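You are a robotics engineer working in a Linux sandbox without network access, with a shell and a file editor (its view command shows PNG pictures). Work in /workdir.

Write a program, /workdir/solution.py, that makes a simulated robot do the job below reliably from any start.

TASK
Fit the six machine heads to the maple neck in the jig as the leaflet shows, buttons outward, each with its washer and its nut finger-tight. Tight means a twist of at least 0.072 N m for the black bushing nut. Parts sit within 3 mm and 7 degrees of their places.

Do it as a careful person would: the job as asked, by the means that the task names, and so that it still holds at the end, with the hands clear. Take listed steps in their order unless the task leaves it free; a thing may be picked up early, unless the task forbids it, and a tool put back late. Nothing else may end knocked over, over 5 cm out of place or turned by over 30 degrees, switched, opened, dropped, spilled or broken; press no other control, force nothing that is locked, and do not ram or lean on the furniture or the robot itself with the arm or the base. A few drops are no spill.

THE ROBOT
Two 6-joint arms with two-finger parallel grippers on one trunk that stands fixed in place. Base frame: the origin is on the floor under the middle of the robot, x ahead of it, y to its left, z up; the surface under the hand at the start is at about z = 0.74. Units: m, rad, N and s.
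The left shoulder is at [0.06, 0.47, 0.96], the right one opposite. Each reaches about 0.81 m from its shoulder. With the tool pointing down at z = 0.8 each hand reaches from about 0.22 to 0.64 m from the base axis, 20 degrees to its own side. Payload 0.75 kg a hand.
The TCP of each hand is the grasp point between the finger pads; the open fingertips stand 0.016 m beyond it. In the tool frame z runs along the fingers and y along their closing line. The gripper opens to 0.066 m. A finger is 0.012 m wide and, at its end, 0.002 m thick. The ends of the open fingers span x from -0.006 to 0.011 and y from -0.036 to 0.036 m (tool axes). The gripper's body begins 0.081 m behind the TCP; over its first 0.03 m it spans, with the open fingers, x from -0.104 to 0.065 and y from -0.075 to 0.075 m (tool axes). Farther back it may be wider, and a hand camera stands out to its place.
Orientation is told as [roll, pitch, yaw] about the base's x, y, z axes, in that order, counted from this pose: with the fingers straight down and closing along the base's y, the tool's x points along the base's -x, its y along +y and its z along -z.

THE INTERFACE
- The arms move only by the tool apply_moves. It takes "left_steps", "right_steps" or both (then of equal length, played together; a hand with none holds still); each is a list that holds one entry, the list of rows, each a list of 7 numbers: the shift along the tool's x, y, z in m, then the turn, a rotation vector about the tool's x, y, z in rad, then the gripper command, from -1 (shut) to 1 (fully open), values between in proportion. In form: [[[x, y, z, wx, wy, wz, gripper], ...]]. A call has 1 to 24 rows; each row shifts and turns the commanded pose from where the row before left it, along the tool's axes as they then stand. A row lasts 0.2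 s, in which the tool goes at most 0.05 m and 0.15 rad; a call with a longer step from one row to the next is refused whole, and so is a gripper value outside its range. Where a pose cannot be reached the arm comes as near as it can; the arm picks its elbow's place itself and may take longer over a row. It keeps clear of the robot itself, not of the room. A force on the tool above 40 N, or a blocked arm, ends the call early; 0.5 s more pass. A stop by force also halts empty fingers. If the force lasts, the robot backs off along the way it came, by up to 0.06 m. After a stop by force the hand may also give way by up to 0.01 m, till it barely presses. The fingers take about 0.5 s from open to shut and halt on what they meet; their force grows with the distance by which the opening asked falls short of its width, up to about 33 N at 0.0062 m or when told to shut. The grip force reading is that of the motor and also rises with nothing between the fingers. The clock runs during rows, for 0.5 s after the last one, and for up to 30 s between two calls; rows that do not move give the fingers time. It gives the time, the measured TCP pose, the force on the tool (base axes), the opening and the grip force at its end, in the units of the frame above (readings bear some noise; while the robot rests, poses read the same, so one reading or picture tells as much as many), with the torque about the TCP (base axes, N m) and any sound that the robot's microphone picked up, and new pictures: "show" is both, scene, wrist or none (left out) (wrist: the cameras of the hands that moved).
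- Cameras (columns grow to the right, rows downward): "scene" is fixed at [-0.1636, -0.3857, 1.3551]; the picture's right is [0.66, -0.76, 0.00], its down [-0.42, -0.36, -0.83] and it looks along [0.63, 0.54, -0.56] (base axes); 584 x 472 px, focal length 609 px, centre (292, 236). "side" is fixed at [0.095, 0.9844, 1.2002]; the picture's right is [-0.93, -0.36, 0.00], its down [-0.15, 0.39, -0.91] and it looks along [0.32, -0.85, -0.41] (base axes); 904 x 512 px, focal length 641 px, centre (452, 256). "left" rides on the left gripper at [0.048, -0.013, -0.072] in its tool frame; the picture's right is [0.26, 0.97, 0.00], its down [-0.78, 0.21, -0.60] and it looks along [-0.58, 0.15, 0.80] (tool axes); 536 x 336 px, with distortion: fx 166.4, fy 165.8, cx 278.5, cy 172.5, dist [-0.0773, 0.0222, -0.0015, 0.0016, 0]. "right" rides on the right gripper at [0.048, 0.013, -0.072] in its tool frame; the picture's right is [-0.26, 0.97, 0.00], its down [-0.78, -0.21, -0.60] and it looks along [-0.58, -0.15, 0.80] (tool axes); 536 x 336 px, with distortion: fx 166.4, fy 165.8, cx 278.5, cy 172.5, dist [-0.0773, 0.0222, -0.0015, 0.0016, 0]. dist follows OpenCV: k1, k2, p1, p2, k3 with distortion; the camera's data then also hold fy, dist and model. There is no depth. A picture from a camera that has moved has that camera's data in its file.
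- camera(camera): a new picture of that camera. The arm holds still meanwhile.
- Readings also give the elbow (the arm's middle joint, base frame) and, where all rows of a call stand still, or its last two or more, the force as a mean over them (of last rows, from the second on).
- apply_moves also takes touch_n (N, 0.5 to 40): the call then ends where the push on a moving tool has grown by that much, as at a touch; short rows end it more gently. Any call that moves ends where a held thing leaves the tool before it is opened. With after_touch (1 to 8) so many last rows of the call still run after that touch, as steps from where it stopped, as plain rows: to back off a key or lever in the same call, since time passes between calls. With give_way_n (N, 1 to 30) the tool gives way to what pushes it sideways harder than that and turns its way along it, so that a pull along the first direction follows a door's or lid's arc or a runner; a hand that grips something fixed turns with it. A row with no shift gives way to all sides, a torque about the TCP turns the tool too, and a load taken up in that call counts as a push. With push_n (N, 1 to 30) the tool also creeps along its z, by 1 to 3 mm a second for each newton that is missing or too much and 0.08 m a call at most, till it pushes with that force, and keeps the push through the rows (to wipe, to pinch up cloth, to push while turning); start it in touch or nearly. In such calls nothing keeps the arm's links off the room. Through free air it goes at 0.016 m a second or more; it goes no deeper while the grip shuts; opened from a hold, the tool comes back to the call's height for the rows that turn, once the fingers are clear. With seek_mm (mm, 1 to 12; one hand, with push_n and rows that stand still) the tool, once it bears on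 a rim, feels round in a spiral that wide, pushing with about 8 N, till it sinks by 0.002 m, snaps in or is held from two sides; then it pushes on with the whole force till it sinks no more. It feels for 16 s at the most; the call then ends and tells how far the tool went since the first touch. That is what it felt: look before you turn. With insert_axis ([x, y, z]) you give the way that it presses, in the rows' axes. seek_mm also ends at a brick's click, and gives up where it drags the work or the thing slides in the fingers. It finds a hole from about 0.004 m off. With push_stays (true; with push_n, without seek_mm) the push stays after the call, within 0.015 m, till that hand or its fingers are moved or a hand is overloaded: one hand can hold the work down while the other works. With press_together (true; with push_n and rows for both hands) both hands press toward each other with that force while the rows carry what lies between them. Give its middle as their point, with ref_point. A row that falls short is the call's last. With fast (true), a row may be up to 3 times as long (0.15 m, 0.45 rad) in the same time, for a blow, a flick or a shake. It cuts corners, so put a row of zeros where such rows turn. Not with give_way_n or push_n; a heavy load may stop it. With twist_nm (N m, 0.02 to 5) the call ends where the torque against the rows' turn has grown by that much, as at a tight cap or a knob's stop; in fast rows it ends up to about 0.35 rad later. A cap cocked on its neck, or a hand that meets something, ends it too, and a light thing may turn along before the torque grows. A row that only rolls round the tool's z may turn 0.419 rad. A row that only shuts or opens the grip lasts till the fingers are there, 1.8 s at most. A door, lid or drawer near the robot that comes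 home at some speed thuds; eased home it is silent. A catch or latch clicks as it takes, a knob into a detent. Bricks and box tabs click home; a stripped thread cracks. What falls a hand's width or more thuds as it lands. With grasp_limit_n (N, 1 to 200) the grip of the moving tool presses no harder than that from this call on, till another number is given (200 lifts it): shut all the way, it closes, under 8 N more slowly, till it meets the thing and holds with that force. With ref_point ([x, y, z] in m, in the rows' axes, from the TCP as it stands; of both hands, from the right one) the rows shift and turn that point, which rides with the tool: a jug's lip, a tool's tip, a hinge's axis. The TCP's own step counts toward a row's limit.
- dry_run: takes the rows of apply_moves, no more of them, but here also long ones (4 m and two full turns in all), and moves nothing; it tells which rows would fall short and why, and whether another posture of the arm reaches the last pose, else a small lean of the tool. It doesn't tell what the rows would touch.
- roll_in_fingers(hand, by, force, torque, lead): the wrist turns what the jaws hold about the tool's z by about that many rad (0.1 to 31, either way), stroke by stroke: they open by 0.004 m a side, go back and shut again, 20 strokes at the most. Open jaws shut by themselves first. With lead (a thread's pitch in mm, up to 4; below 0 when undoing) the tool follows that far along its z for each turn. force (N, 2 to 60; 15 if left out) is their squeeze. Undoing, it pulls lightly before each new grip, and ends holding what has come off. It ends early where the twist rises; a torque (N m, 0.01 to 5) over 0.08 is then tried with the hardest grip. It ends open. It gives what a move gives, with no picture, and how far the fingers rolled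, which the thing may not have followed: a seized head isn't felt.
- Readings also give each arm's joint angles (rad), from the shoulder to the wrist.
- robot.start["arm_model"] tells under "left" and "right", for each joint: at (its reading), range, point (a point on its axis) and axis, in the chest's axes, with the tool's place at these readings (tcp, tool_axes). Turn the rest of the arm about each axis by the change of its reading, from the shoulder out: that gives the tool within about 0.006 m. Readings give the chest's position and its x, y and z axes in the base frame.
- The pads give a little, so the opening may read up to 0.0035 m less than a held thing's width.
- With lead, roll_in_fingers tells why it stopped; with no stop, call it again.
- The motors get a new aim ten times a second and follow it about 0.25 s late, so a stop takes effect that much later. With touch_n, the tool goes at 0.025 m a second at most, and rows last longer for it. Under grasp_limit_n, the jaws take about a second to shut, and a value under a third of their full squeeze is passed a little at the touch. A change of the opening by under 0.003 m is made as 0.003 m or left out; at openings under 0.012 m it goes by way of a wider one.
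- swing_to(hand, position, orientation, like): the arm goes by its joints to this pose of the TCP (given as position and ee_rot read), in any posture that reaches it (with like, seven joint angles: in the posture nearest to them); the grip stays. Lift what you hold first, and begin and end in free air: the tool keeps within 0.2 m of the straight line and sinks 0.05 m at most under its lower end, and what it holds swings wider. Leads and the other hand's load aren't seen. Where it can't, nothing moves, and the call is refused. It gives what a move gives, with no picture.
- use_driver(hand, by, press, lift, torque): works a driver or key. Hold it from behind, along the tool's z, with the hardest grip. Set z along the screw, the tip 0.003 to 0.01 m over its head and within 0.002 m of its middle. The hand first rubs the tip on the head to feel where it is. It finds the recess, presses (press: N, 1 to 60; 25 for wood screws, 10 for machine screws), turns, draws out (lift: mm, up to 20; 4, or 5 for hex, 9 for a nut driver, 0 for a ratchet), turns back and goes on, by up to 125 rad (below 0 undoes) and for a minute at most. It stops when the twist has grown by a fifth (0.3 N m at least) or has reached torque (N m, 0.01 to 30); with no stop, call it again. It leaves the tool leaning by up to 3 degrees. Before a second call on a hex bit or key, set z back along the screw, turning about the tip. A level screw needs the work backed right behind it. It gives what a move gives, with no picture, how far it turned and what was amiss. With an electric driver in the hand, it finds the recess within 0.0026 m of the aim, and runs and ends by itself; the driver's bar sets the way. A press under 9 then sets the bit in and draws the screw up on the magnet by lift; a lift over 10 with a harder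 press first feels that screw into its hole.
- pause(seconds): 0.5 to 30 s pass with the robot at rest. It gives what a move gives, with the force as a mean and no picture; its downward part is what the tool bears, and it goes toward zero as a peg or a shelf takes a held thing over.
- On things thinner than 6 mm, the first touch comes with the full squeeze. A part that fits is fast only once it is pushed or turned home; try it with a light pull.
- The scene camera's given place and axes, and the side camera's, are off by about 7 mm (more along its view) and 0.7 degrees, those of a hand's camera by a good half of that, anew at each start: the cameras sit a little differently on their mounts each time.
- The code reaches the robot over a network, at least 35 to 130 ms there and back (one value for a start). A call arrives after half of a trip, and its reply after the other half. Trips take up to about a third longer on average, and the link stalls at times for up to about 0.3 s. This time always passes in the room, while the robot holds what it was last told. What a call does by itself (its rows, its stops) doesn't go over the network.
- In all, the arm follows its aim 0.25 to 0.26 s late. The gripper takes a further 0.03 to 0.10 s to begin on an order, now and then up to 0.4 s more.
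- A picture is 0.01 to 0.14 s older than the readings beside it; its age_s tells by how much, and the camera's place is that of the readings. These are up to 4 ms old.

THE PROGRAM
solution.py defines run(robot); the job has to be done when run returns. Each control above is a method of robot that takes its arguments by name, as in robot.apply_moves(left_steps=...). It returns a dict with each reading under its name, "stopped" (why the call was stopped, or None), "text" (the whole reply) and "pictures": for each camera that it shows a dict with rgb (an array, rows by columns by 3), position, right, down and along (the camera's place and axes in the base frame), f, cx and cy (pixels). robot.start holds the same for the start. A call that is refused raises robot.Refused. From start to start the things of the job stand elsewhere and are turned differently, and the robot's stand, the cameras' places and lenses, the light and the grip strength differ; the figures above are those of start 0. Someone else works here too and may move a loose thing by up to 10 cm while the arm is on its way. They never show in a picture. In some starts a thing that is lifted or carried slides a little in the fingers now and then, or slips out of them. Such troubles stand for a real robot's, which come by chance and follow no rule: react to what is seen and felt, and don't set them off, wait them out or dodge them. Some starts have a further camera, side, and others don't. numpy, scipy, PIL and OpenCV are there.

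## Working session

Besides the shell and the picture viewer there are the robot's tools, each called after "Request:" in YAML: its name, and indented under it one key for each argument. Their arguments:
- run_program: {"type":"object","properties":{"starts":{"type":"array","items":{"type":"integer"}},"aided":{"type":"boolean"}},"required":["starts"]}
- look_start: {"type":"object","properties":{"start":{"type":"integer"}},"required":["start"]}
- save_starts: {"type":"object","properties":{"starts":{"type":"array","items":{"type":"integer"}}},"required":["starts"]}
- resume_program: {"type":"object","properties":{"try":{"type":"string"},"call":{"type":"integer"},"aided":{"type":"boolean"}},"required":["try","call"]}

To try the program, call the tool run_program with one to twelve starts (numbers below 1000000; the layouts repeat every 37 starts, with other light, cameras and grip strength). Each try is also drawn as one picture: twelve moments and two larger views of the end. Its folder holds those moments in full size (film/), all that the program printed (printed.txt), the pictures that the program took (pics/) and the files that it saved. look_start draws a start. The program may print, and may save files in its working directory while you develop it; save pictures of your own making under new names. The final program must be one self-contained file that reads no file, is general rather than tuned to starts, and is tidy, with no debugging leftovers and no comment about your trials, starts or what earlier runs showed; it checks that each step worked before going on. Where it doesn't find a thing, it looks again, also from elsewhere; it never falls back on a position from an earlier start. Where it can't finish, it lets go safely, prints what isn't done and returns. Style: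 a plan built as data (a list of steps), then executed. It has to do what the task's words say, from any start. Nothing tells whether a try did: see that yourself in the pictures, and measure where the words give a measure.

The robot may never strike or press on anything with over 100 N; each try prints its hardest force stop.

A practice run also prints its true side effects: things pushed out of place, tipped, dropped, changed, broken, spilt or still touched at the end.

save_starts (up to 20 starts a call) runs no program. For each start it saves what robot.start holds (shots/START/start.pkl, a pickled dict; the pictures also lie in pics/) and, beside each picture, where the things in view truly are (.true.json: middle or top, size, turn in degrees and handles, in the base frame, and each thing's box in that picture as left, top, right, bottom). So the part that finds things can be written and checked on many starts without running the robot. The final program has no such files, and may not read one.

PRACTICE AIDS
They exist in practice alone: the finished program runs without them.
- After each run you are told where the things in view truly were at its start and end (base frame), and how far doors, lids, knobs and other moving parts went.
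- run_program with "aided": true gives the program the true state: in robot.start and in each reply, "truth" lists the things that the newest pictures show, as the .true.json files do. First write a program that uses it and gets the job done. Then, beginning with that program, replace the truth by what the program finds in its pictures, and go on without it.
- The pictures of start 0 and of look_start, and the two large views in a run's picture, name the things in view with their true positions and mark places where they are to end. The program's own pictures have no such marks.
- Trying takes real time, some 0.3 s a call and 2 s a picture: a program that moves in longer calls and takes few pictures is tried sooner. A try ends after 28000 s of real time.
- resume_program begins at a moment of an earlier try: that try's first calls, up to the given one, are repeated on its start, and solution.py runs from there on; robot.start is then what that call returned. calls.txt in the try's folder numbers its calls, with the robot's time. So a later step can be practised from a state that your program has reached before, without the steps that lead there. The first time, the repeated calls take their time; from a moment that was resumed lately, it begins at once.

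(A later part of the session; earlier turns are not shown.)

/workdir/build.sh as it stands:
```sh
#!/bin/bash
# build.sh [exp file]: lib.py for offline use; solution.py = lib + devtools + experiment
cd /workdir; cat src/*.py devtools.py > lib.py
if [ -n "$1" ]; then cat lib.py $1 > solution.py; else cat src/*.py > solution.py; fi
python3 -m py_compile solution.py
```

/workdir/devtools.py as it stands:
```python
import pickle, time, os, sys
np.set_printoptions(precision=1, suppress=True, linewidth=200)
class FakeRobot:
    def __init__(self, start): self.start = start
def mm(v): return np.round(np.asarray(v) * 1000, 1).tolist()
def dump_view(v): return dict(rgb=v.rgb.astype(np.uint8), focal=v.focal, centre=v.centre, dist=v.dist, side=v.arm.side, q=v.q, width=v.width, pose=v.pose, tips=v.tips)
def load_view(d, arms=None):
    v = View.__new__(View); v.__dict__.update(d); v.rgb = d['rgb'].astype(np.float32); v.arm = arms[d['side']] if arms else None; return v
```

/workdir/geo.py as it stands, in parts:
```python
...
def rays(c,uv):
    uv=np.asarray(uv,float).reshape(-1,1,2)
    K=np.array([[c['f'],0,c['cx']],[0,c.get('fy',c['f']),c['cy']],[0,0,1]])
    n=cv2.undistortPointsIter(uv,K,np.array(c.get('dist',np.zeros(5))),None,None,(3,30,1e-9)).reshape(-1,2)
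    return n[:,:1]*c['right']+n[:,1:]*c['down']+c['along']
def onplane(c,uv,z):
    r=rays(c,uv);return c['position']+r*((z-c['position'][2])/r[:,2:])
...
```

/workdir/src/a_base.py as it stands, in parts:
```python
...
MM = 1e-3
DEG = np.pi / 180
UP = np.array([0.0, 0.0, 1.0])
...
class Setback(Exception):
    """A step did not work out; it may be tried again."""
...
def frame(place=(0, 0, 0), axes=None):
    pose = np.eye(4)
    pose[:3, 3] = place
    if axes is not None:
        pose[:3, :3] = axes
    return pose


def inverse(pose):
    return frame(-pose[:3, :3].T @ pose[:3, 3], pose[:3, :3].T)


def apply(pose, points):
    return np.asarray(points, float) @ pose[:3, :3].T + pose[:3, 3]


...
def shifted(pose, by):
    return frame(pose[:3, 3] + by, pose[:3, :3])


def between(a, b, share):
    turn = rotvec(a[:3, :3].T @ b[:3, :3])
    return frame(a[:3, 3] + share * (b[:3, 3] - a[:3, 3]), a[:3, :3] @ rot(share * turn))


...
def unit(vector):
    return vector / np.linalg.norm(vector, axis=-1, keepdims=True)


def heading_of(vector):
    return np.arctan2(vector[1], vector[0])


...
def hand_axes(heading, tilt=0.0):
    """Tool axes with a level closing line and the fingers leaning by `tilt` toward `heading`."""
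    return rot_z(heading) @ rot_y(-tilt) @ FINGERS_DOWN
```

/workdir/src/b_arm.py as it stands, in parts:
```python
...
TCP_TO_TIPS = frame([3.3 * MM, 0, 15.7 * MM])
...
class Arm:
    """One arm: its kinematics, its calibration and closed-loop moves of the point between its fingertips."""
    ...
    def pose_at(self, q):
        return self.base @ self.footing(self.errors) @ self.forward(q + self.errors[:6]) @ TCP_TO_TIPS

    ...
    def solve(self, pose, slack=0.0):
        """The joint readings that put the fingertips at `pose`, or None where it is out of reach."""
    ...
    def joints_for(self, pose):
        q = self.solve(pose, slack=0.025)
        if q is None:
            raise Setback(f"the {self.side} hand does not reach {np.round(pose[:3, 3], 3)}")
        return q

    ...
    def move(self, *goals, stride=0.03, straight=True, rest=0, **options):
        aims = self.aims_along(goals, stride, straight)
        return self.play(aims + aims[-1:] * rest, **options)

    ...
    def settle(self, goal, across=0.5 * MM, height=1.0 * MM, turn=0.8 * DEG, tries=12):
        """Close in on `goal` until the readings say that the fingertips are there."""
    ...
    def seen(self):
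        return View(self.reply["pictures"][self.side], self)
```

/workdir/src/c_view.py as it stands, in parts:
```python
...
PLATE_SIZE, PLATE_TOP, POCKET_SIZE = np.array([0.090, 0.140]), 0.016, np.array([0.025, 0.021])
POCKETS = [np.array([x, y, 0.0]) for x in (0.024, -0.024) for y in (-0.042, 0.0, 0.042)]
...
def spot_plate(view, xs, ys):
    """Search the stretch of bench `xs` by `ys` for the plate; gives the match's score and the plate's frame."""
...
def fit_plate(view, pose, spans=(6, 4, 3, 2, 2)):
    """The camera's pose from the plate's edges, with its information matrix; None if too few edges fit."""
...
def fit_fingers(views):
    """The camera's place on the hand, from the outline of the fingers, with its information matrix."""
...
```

```bash
cd /workdir; python3 - <<'E'
from geo import *
s=pickle.load(open('shots/0/start.pkl','rb'))['pictures']
for z in(.80,.82,.833,.85):
    print(z,onplane(s['side'],[[529,497],[660,139]],z).round(3).tolist(),onplane(s['scene'],[[0,252],[366,470]],z).round(3).tolist())
print('leaflet bottom',onplane(s['side'],[[224,326],[360,224]],.742).round(3).tolist(),onplane(s['scene'],[[289,183],[476,254]],.742).round(3).tolist())
def tri(a,b):
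    d1=rays(s['side'],[a])[0];d2=rays(s['scene'],[b])[0];t=np.linalg.lstsq(np.c_[d1,-d2],s['scene']['position']-s['side']['position'],rcond=None)[0];return (s['side']['position']+t[0]*d1).round(3)
print('top',tri([98,133],[331,42]),tri([279,84],[545,64]))
print('heel rest',onplane(s['side'],[[264,401],[322,417],[348,390],[296,376]],.765).round(3).tolist())
print('strip',onplane(s['scene'],[[241,321],[403,421]],.748).round(3).tolist())
E
cat > src/e_cell.py <<'E'
# ---------------------------------------------------------------------------------------------- the cell

TRAVEL_HEIGHT = 0.115


class Cell:
    """Both arms, calibrated against the jig, and their ways across the bench."""

    def __init__(self, robot):
        self.robot = robot
        self.arms = [Arm(robot, "left"), Arm(robot, "right")]
        self.sightings, self.mounts, self.parked = [], {}, set()

    def other(self, arm):
        return self.arms[1 - self.arms.index(arm)]

    def park(self, arm):
        if arm not in self.parked:
            self.travel(arm, frame(arm.root * [1, 1, 0] + [0.3, -0.1 * np.sign(arm.shoulder[1]), 0.26], hand_axes(0.0)), yields=False)
            self.parked.add(arm)

    def rise(self, arm, height):
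        """Straight up, drawing in toward the shoulder where the arm's reach asks for it."""
        pose = arm.pose
        if pose[2, 3] < height - 5 * MM:
            goals = [self.within_reach(arm, shifted(pose, (z - pose[2, 3]) * UP))
                     for z in np.linspace(pose[2, 3], height, 5)[1:]]
            arm.move(*goals, stride=0.02)

    @staticmethod
    def within_reach(arm, pose):
        inward = unit((arm.root - pose[:3, 3]) * [1, 1, 0])
        for way in np.arange(0, 0.1, MM):
            if arm.solve(shifted(pose, way * inward), slack=0.015) is not None:
                return shifted(pose, way * inward)
        return pose

    def travel(self, arm, goal, height=TRAVEL_HEIGHT, yields=True, **options):
        """Up, across by the joints and down to `goal`; the other arm makes room first."""
        if yields:
            self.park(self.other(arm))
        self.parked.discard(arm)
        self.rise(arm, height)
        above = self.within_reach(arm, shifted(goal, max(0.0, height - goal[2, 3]) * UP))
        start, end = arm.q, arm.joints_for(above)
        goals = []
        for q in np.linspace(start, end, 2 + int(np.abs(end - start).max() / 0.25))[1:-1]:
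            pose = arm.pose_at(q)
            raised = shifted(pose, max(0.0, height - pose[2, 3]) * UP)
            goals.append(raised if arm.solve(raised) is not None else pose)
        goals += [above] + [between(above, goal, share) for share in (0.5, 1.0) if goal[2, 3] < height]
        if arm.move(*goals, stride=0.04, straight=False, **options):
            raise Setback(f"the {arm.side} arm was stopped on its way: {arm.reply['stopped']}")

    def vantage(self, arm, target, distance, swing=0.0, tilt=0.0, aside=0.0):
        """A reachable pose from which the camera has `target` clear of the fingers."""
        sight = unit(np.array([-0.2, aside, 1.0]))
        heading = heading_of(target - arm.root)
        for extra in np.arange(0, 60, 2) * DEG:
            axes = hand_axes(heading + swing * max(0.3, 1 - extra), min(tilt + extra, 48 * DEG))
            camera = target - axes @ sight * (distance + max(0.0, tilt + extra - 48 * DEG) * 0.4)
            pose = frame(camera - axes @ (arm.mount[:3, 3] - TCP_TO_TIPS[:3, 3]), axes)
            pose[2, 3] = max(pose[2, 3], 0.075)
            if arm.solve(pose) is not None:
                return pose
        return self.within_reach(arm, pose)

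    def snap(self, arm, pose, **options):
        self.travel(arm, pose, rest=3, look=True, **options)
        return arm.seen()

    def find_jig(self):
        """Look over the bench until the plate is seen, and move the frame's origin under it."""
        for arm, y, height in [(self.arms[1], -0.1, 0.24), (self.arms[0], 0.1, 0.24), (self.arms[1], -0.25, 0.2), (self.arms[0], 0.25, 0.2)]:
            view = self.snap(arm, frame([0.42, y, height], hand_axes(0.0, 25 * DEG)))
            score, plate = spot_plate(view, np.arange(0.25, 0.8, 2 * MM), np.arange(-0.4, 0.4, 2 * MM))
            if score > 0.75 and fit_plate(view, inverse(plate) @ view.pose):
                for each in self.arms:
                    each.base = inverse(plate) @ each.base
                return
        raise Setback("the jig's plate is not in sight")

    def sight_plate(self, view, doubt):
        """Add the view to the calibration if it shows the plate within `doubt` of where it is expected."""
        score, plate = spot_plate(view, np.arange(-0.06 - doubt, 0.06 + doubt, 2 * MM), np.arange(-0.084 - doubt, 0.084 + doubt, 2 * MM))
        fit = fit_plate(view, inverse(plate) @ view.pose) if score > 0.6 else None
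        if fit:
            self.sightings.append((view, *fit))
        return bool(fit)

    def calibrate(self):
        looks = [(0.26, 0, 10, 0.0, 66), (0.22, 70, 5, 0.0, 40), (0.27, 35, 35, -0.2, 20), (0.20, 0, 0, 0.15, 66),
                 (0.24, -35, 35, 0.2, 30), (0.22, -75, 5, 0.0, 50), (0.30, -50, 20, -0.2, 14), (0.20, 10, 42, 0.0, 66)]
        for arm in self.arms[::-1]:
            views = []
            for distance, swing, tilt, aside, opening in looks:
                arm.opening = opening * MM
                views.append(self.snap(arm, self.vantage(arm, PLATE_TOP * UP, distance, swing * DEG, tilt * DEG, aside), height=0.075))
            if sum(self.sight_plate(view, 0.03) for view in views) < 5:
                raise Setback(f"the {arm.side} camera does not make out the plate")
            self.mounts[arm] = fit_fingers(views)
        calibrate(self.arms, self.sightings, self.mounts)


E
cat > exp.py <<'E'
def run(robot):
    c=Cell(robot);c.find_jig();c.calibrate();L,R=c.arms
    print('jig',mm(inverse(L.base)[:3,3]),len(c.sightings),L.reply['t'])
    for a in c.arms:print(mm(a.errors))
    pickle.dump([(a.errors,a.base) for a in c.arms],open('cal.pkl','wb'))
    T=robot.start['truth'];T=T['things'] if isinstance(T,dict) else T
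    V=[];a=R
    t=[t for t in T if 'head' in t['name'] and t['centre'][1]<.1][0];H=apply(a.base,t['centre']);H[2]=.02
    for sw,ti,d in((0,0,.17),(60,20,.15),(-60,20,.15),(0,35,.13),(120,0,.16),(-120,0,.16),(-90,30,.14),(90,30,.14)):
        V.append(dump_view(c.snap(a,c.vantage(a,H,d,sw*DEG,ti*DEG),height=.075)))
    pickle.dump(V,open('views.pkl','wb'))
    rng=np.random.default_rng(0);out=[]
    for i in range(12):
        g=frame(POCKETS[3]+[*rng.uniform(-.01,.01,2),.06],hand_axes(.8,[0,.3,.6][i%3]))
        c.travel(a,shifted(g,.01*UP),height=.08);e0=mm(a.pose[:3,3]-g[:3,3]-.01*UP);t0=a.reply['t']
        ok=a.settle(shifted(g,.01*UP));t1=a.reply['t'];e1=mm(a.pose[:3,3]-g[:3,3]-.01*UP)
        a.move(g,stride=.003);e2=mm(a.pose[:3,3]-g[:3,3]);t2=a.reply['t'];ok2=a.settle(g)
        out.append(f'{e0} {ok} {(t1-t0)/.78:.0f} down {e2} {ok2} {(a.reply["t"]-t2)/.78:.0f}')
    print('\n'.join(out))
E
./build.sh exp.py
```

```text
0.8 [[0.178, 0.587, 0.8], [0.172, -0.702, 0.8]] [[0.126, 0.476, 0.8], [0.182, -0.187, 0.8]]
0.82 [[0.174, 0.607, 0.82], [0.168, -0.618, 0.82]] [[0.116, 0.445, 0.82], [0.17, -0.195, 0.82]]
0.833 [[0.171, 0.62, 0.833], [0.165, -0.563, 0.833]] [[0.109, 0.425, 0.833], [0.162, -0.199, 0.833]]
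0.85 [[0.168, 0.637, 0.85], [0.162, -0.491, 0.85]] [[0.1, 0.399, 0.85], [0.151, -0.205, 0.85]]
leaflet bottom [[0.668, 0.373, 0.742], [0.676, -0.039, 0.742]] [[0.674, 0.35, 0.742], [0.695, -0.063, 0.742]]
top [0.827 0.369 1.   ] [ 0.839 -0.054  0.997]
heel rest [[0.492, 0.52, 0.765], [0.418, 0.521, 0.765], [0.416, 0.469, 0.765], [0.486, 0.467, 0.765]]
strip [[0.301, 0.117, 0.748], [0.301, -0.163, 0.748]]
```

Request:
run_program:
  starts: [0]
  aided: true

```text
start 0: the program crashed; ended at 231 s after 55 calls; force stops 0; side effects: none; picture: runs/006_start0/film.png
truly, at the start (base frame, m): maple guitar neck middle [0.592, 0.18, 0.753], turned -90.0 degrees; black machine head middle [0.371, 0.18, 0.763], turned -167.0 degrees; steel washer middle [0.286, 0.175, 0.741], turned 82.0 degrees; black machine head middle [0.343, 0.553, 0.763], turned -58.0 degrees; steel washer middle [0.332, 0.098, 0.741], turned 90.0 degrees; black machine head middle [0.335, 0.483, 0.763], turned 79.0 degrees; steel washer middle [0.37, -0.048, 0.741], turned 105.0 degrees; black machine head middle [0.323, 0.3, 0.763], turned -69.0 degrees; steel washer middle [0.372, -0.113, 0.741], turned 55.0 degrees; black machine head middle [0.337, 0.412, 0.763], turned -165.0 degrees; steel washer middle [0.281, 0.013, 0.741], turned 95.0 degrees; black machine head middle [0.373, 0.043, 0.763], turned 131.0 degrees; steel washer middle [0.314, -0.106, 0.741], turned 92.0 degrees; black bushing nut middle [0.328, 0.155, 0.743], turned -115.0 degrees; black bushing nut middle [0.383, 0.237, 0.743], turned -56.0 degrees; black bushing nut middle [0.381, 0.106, 0.743], turned 37.0 degrees
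truly, at the end (base frame, m): maple guitar neck middle [0.592, 0.18, 0.753], turned -90.0 degrees; black machine head middle [0.371, 0.18, 0.763], turned -167.0 degrees; steel washer middle [0.286, 0.175, 0.741], turned 82.0 degrees; black machine head middle [0.343, 0.553, 0.763], turned -58.0 degrees; steel washer middle [0.332, 0.098, 0.741], turned 90.0 degrees; black machine head middle [0.335, 0.483, 0.763], turned 79.0 degrees; steel washer middle [0.37, -0.048, 0.741], turned 105.0 degrees; black machine head middle [0.323, 0.3, 0.763], turned -69.0 degrees; steel washer middle [0.372, -0.113, 0.741], turned 55.0 degrees; black machine head middle [0.337, 0.412, 0.763], turned -165.0 degrees; steel washer middle [0.281, 0.013, 0.741], turned 95.0 degrees; black machine head middle [0.373, 0.043, 0.763], turned 131.0 degrees; steel washer middle [0.314, -0.106, 0.741], turned 92.0 degrees; black bushing nut middle [0.328, 0.155, 0.743], turned -115.0 degrees; black bushing nut middle [0.383, 0.237, 0.743], turned -56.0 degrees; black bushing nut middle [0.381, 0.106, 0.743], turned 37.0 degrees
jig [464.7, -43.9, 738.7] 16 155.8
[4.3, 2.5, 0.1, -26.4, 7.0, -9.2, -4.0, -2.4, 10.8, 2.3, -1.7, 10.6, 3.2, -1.7, 1.4, 9.2, -7.2, -2.8]
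[-0.1, -3.0, -4.2, 23.8, -4.4, -1.5, -3.6, -3.8, 3.8, 2.5, 1.0, 0.2, 1.8, -1.7, -0.7, 7.7, 3.9, 0.1]
Traceback (most recent call last):
  File "solution.py", line 651, in run
    V.append(dump_view(c.snap(a,c.vantage(a,H,d,sw*DEG,ti*DEG),height=.075)))
                       ~~~~~~^^^^^^^^^^^^^^^^^^^^^^^^^^^^^^^^^^^^^^^^^^^^^^
  File "solution.py", line 598, in snap
    self.travel(arm, pose, rest=3, look=True, **options)
    ~~~~~~~~~~~^^^^^^^^^^^^^^^^^^^^^^^^^^^^^^^^^^^^^^^^^
  File "solution.py", line 581, in travel
    if arm.move(*goals, stride=0.04, straight=False, **options):
       ~~~~~~~~^^^^^^^^^^^^^^^^^^^^^^^^^^^^^^^^^^^^^^^^^^^^^^^^
  File "solution.py", line 279, in move
    aims = self.aims_along(goals, stride, straight)
  File "solution.py", line 250, in aims_along
    start, end = self.pose_at(path[-1]), self.joints_for(goal)
                                         ~~~~~~~~~~~~~~~^^^^^^
  File "solution.py", line 206, in joints_for
    raise Setback(f"the {self.side} hand does not reach {np.round(pose[:3, 3], 3)}")
<run_path>.Setback: the right hand does not reach [-0.1  0.1  0.1]
```

```bash
cd /workdir && ls && wc -l src/*.py *.py && cat build.sh
```

```text
__pycache__
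build.sh
devtools.py
exp.py
geo.py
lib.py
lib0.py
mont.py
old
pics
runs
shots
solution.py
src
start0
t1.py
v
   103 src/a_base.py
   229 src/b_arm.py
   197 src/c_view.py
   104 src/e_cell.py
     8 devtools.py
    19 exp.py
    28 geo.py
   641 lib.py
    63 lib0.py
    16 mont.py
   660 solution.py
    22 t1.py
  2090 total
#!/bin/bash
# build.sh [exp file]: lib.py for offline use; solution.py = lib + devtools + experiment
cd /workdir; cat src/*.py devtools.py > lib.py
if [ -n "$1" ]; then cat lib.py $1 > solution.py; else cat src/*.py > solution.py; fi
python3 -m py_compile solution.py
```

```bash
cd /workdir && cat src/a_base.py src/b_arm.py
```

```text
"""Fit six machine heads, the neck, six washers and six nuts in the jig.

Lengths are in metres and angles in radians. Places are given in the jig's frame: its origin lies on the
bench under the middle of the white plate, x points away from the robot, y toward the heel rest, z up.
"""
import itertools

import cv2
import numpy as np
from scipy.ndimage import gaussian_filter1d, map_coordinates
from scipy.optimize import least_squares

MM = 1e-3
DEG = np.pi / 180
UP = np.array([0.0, 0.0, 1.0])
BENCH_Z = 0.74


class Setback(Exception):
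    """A step did not work out; it may be tried again."""


# ---------------------------------------------------------------------------------------------- geometry

def rot(vector):
    return cv2.Rodrigues(np.asarray(vector, float))[0]


def rotvec(matrix):
    skew = np.array([matrix[2, 1] - matrix[1, 2], matrix[0, 2] - matrix[2, 0], matrix[1, 0] - matrix[0, 1]]) / 2
    sine, cosine = np.linalg.norm(skew), (np.trace(matrix) - 1) / 2
    if cosine < -0.99:
        return cv2.Rodrigues(np.ascontiguousarray(matrix))[0].ravel()
    return skew if sine < 1e-12 else skew * np.arctan2(sine, cosine) / sine


def rot_y(angle):
    c, s = np.cos(angle), np.sin(angle)
    return np.array([[c, 0, s], [0, 1.0, 0], [-s, 0, c]])


def rot_z(angle):
    c, s = np.cos(angle), np.sin(angle)
    return np.array([[c, -s, 0], [s, c, 0], [0, 0, 1.0]])


def frame(place=(0, 0, 0), axes=None):
    pose = np.eye(4)
    pose[:3, 3] = place
    if axes is not None:
        pose[:3, :3] = axes
    return pose


def inverse(pose):
    return frame(-pose[:3, :3].T @ pose[:3, 3], pose[:3, :3].T)


def apply(pose, points):
    return np.asarray(points, float) @ pose[:3, :3].T + pose[:3, 3]


def twist(six):
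    return frame(six[:3], rot(six[3:6]))


def untwist(pose):
    return np.r_[pose[:3, 3], rotvec(pose[:3, :3])]


def shifted(pose, by):
    return frame(pose[:3, 3] + by, pose[:3, :3])


def between(a, b, share):
    turn = rotvec(a[:3, :3].T @ b[:3, :3])
    return frame(a[:3, 3] + share * (b[:3, 3] - a[:3, 3]), a[:3, :3] @ rot(share * turn))


def wrap(angle, period=2 * np.pi):
    return (angle + period / 2) % period - period / 2


def unit(vector):
    return vector / np.linalg.norm(vector, axis=-1, keepdims=True)


def heading_of(vector):
    return np.arctan2(vector[1], vector[0])


def along(heading):
    return np.array([np.cos(heading), np.sin(heading), 0.0])


FINGERS_DOWN = np.diag([-1.0, 1.0, -1.0])


def hand_axes(heading, tilt=0.0):
    """Tool axes with a level closing line and the fingers leaning by `tilt` toward `heading`."""
    return rot_z(heading) @ rot_y(-tilt) @ FINGERS_DOWN


# -------------------------------------------------------------------------------------------------- arms

JOINTS = [0, 1, 3, 4, 5, 6]
UPPER_ARM, FOREARM, WRIST_TO_TCP = np.array([0.05955, 0.0, 0.3]), 0.3, 0.1997
TCP_TO_TIPS = frame([3.3 * MM, 0, 15.7 * MM])
FULL_OPENING = 0.066
LOWEST = np.array([-3.0, -1.7, 0.33, -2.9, -1.75, -2.98])
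HIGHEST = np.array([3.0, 1.195, 2.9, 2.9, 2.12, 2.98])
FRICTION = np.array([2.3, 16.0, 8.5, 3.5, 4.5, 2.5]) * 1e-3    # half the dead band of each joint
NOTICED = np.array([1.0, 2.0, 2.5, 2.0, 2.0, 2.0]) * 1e-3      # joint steps below this count as standing still


class Arm:
    """One arm: its kinematics, its calibration and closed-loop moves of the point between its fingertips."""

    def __init__(self, robot, side):
        self.robot, self.side = robot, side
        mirror = 1.0 if side == "left" else -1.0
        self.signs = np.array([-mirror, 1, 1, -mirror, 1, -mirror])
        self.shoulder = np.array(robot.start["arm_model"][side]["point"][1]) + robot.start["chest position"]
        view, right = unit(np.array([-0.5765, 0.1532 * mirror, 0.8026])), np.array([0.2568 * mirror, 0.9665, 0])
        right = unit(right - view * (right @ view))
        self.mount = frame([0.048, -0.013 * mirror, -0.072], np.array([right, np.cross(view, right), view]).T)
        self.errors = np.zeros(18)                  # joint zeros, camera mount, shoulder
        self.base = frame([0, 0, -BENCH_Z])         # from the robot's base frame to the jig's
        self.opening = FULL_OPENING
        self.read(robot.start)
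        self.lead = self.droop(self.q)              # how far the motors' aim is ahead of the readings

    # Kinematics of the readings, in the robot's base frame.

    def forward(self, q, jacobian=False):
        q = q * self.signs
        waist = rot_z(q[0])
        elbow = self.shoulder + waist @ rot_y(q[1]) @ UPPER_ARM
        forearm = waist @ rot_y(q[1] + q[2])
        wrist = elbow + forearm[:, 2] * FOREARM
        rolled = forearm @ rot_z(q[3])
        axes = rolled @ rot_y(q[4]) @ rot_z(q[5])
        tcp = wrist + axes[:, 2] * WRIST_TO_TCP
        if not jacobian:
            return frame(tcp, axes)
        pins = np.array([UP, waist[:, 1], waist[:, 1], forearm[:, 2], rolled[:, 1], axes[:, 2]]) * self.signs[:, None]
        levers = tcp - np.array([self.shoulder, self.shoulder, elbow, wrist, wrist, wrist])
        return np.vstack([np.cross(pins, levers).T, pins.T])

    def backward(self, tcp):
        wrist = tcp[:3, 3] - tcp[:3, 2] * WRIST_TO_TCP - self.shoulder
        upper, crook = np.linalg.norm(UPPER_ARM), np.arctan2(UPPER_ARM[0], UPPER_ARM[2])
        cosine = (wrist @ wrist - upper ** 2 - FOREARM ** 2) / (2 * upper * FOREARM)
        if abs(cosine) > 1:
            return None
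        bend, waist = np.arccos(cosine), heading_of(wrist)
        lift = (np.arctan2(np.hypot(*wrist[:2]), wrist[2]) - crook
                - np.arctan2(FOREARM * np.sin(bend), upper + FOREARM * cosine))
        rest = (rot_z(waist) @ rot_y(lift + bend + crook)).T @ tcp[:3, :3]
        return self.signs * [waist, lift, bend + crook, np.arctan2(rest[1, 2], rest[0, 2]),
                             np.arccos(np.clip(rest[2, 2], -1, 1)), np.arctan2(rest[2, 1], -rest[2, 0])]

    def read(self, reply):
        self.reply = reply
        roll, pitch, yaw = reply[self.side + "_ee_rot"]
        axes = rot_z(yaw) @ rot_y(pitch) @ rot([roll, 0, 0]) @ FINGERS_DOWN
        q = np.array(reply[self.side + "_joint angles"])[JOINTS]
        rough = self.forward(q)
        miss = np.r_[reply[self.side + "_position"] - rough[:3, 3], rotvec(axes @ rough[:3, :3].T)]
        weights = np.array([10, 10, 10, 1, 1, 1.0])
        system = np.vstack([self.forward(q, True) * weights[:, None], np.eye(6)])
        self.q = q + np.linalg.lstsq(system, np.r_[miss * weights, np.zeros(6)], rcond=None)[0]
        self.width = reply[self.side + "_gripper_width"]

    # Calibrated poses, in the jig's frame.

    def footing(self, errors):
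        return frame(self.shoulder) @ twist(errors[12:]) @ frame(-self.shoulder)

    def camera_pose(self, q, errors, base):
        return base @ self.footing(errors) @ self.forward(q + errors[:6]) @ self.mount @ twist(errors[6:12])

    def pose_at(self, q):
        return self.base @ self.footing(self.errors) @ self.forward(q + self.errors[:6]) @ TCP_TO_TIPS

    @property
    def pose(self):
        return self.pose_at(self.q)

    @property
    def root(self):
        return apply(self.base, self.shoulder)

    def solve(self, pose, slack=0.0):
        """The joint readings that put the fingertips at `pose`, or None where it is out of reach."""
        q = self.backward(inverse(self.base @ self.footing(self.errors)) @ pose @ inverse(TCP_TO_TIPS))
        if q is None:
            return None
        q = wrap(q - self.errors[:6])
        fits = (q >= LOWEST - slack).all() and (q <= HIGHEST + slack).all() and q[4] > 0.12 - slack
        return q if fits else None

    def joints_for(self, pose):
        q = self.solve(pose, slack=0.025)
        if q is None:
            raise Setback(f"the {self.side} hand does not reach {np.round(pose[:3, 3], 3)}")
        return q

    # Moves.

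    @staticmethod
    def droop(q):
        """The lead with which a joint rests in the middle of its dead band."""
        return np.array([0, -18.0 * np.sin(q[1] + 0.2), 6.0, 0, -4.0, 0]) * 1e-3

    def rows(self, aims):
        grip = 2 * self.opening / FULL_OPENING - 1
        poses = [self.forward(q) for q in [self.q + self.lead, *aims]]
        return [[*map(float, untwist(inverse(a) @ b)), float(grip)] for a, b in zip(poses, poses[1:])]

    def took(self, reply, aim, free):
        """Take in a reply. In free air the joints' dead bands tell how far the aim can be from the readings."""
        before = self.q
        self.read(reply)
        self.lead = aim - self.q
        droop, moved = self.droop(self.q), self.q - before
        if reply["stopped"]:
            self.lead = droop
        elif free:
            sliding = np.abs(moved) > 3 * NOTICED
            self.lead += 0.4 * sliding * (droop + FRICTION * np.sign(moved) - self.lead)
            self.lead = np.clip(self.lead, droop - FRICTION - 0.006, droop + FRICTION + 0.006)

    def play(self, aims, free=True, look=False, **options):
        """Send the motors through `aims`, one a row."""
        aims = list(aims)
        while aims:
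            batch, aims = aims[:24], aims[24:]
            show = {"show": "wrist"} if look and not aims else {}
            reply = self.robot.apply_moves(**{self.side + "_steps": [self.rows(batch)]}, **show, **options)
            self.took(reply, batch[-1], free)
            if reply["stopped"]:
                break
        return self.reply["stopped"]

    def aims_along(self, goals, stride, straight):
        """Aims that lead through the fingertip poses `goals`, each pushed ahead by the friction to be met."""
        path = [self.q]
        for goal in goals:
            start, end = self.pose_at(path[-1]), self.joints_for(goal)
            lever = np.abs(end - path[-1])
            if straight:
                step = untwist(inverse(start) @ goal)
                count = int(np.ceil(max(np.linalg.norm(step[:3]) / stride, np.linalg.norm(step[3:]) / 0.09, 1e-3)))
                path += [self.joints_for(between(start, goal, (i + 1) / count)) for i in range(count)]
            else:
                count = int(np.ceil(max(lever @ [0.7, 0.6, 0.4, 0.2, 0.2, 0] / stride, lever.sum() / 0.12, 1e-3)))
                path += list(np.linspace(path[-1], end, count + 1)[1:])
        aims, anchor, push = [], self.q.copy(), np.clip(self.lead - self.droop(self.q), -FRICTION, FRICTION)
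        for q in path[1:]:
            moving = np.abs(q - anchor) > NOTICED
            push = np.where(moving, FRICTION * np.sign(q - anchor), push)
            anchor = np.where(moving, q, anchor)
            aims.append(q + self.droop(q) + push)
        return self.in_rows(aims)

    def in_rows(self, aims):
        """Keep aims within the joints' ranges and split steps that are too long for one row."""
        rows, last = [], self.q + self.lead
        for aim in aims:
            aim = np.clip(aim, LOWEST - 0.06, HIGHEST + 0.025)
            step = untwist(inverse(self.forward(last)) @ self.forward(aim))
            count = int(max(np.linalg.norm(step[:3]) / 0.045, np.linalg.norm(step[3:]) / 0.135)) + 1
            rows += list(np.linspace(last, aim, count + 1)[1:])
            last = aim
        return rows

    def move(self, *goals, stride=0.03, straight=True, rest=0, **options):
        aims = self.aims_along(goals, stride, straight)
        return self.play(aims + aims[-1:] * rest, **options)

    def hold(self, rows=1, **options):
        return self.play([self.q + self.lead] * rows, **options)

    def settle(self, goal, across=0.5 * MM, height=1.0 * MM, turn=0.8 * DEG, tries=12):
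        """Close in on `goal` until the readings say that the fingertips are there."""
        target = self.joints_for(goal)
        for _ in range(tries):
            pose = self.pose
            miss, askew = goal[:3, 3] - pose[:3, 3], rotvec(goal[:3, :3] @ pose[:3, :3].T)
            if np.hypot(*miss[:2]) < across and abs(miss[2]) < height and np.linalg.norm(askew) < turn:
                return True
            step = self.fewest_joints(target - self.q, across, height, turn)
            droop = self.droop(self.q)
            aim = self.q + np.where(step != 0, step + droop + FRICTION * np.sign(step),
                                    np.clip(self.lead, droop - 0.6 * FRICTION, droop + 0.6 * FRICTION))
            stuck = self.q
            self.play(self.in_rows([aim]))
            refused = (step != 0) & ((self.q - stuck) * np.sign(step) < 0.3 * np.abs(step))
            self.lead -= refused * np.sign(step) * 0.3 * FRICTION
        return False

    def fewest_joints(self, miss, across, height, turn):
        """The joint step that best makes up for the joint error `miss`, counting each joint that moves as a risk."""
        weights = 1 / np.array([across, across, height, turn, turn, turn])
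        effect = self.forward(self.q, True) * weights[:, None]
        wanted, scatter = effect @ miss, np.sum((effect * NOTICED) ** 2, axis=0)
        options = []
        for used in itertools.product((False, True), repeat=6):
            used, step = np.array(used), np.zeros(6)
            if used.any():
                part = effect[:, used]
                step[used] = np.linalg.solve(part.T @ part + 200 * np.eye(used.sum()), part.T @ wanted)
                options.append((np.sum((wanted - effect @ step) ** 2) + 0.3 * scatter[used].sum(), step))
        return min(options, key=lambda option: option[0])[1]

    def grip(self, opening, force=None, **options):
        self.opening = opening
        if force:
            options["grasp_limit_n"] = force
        self.hold(free=False, **options)
        return self.width

    def look(self):
        """A picture from the hand's camera, taken at rest."""
        self.hold(2, free=False, look=True)
        return self.seen()

    def seen(self):
        return View(self.reply["pictures"][self.side], self)
```

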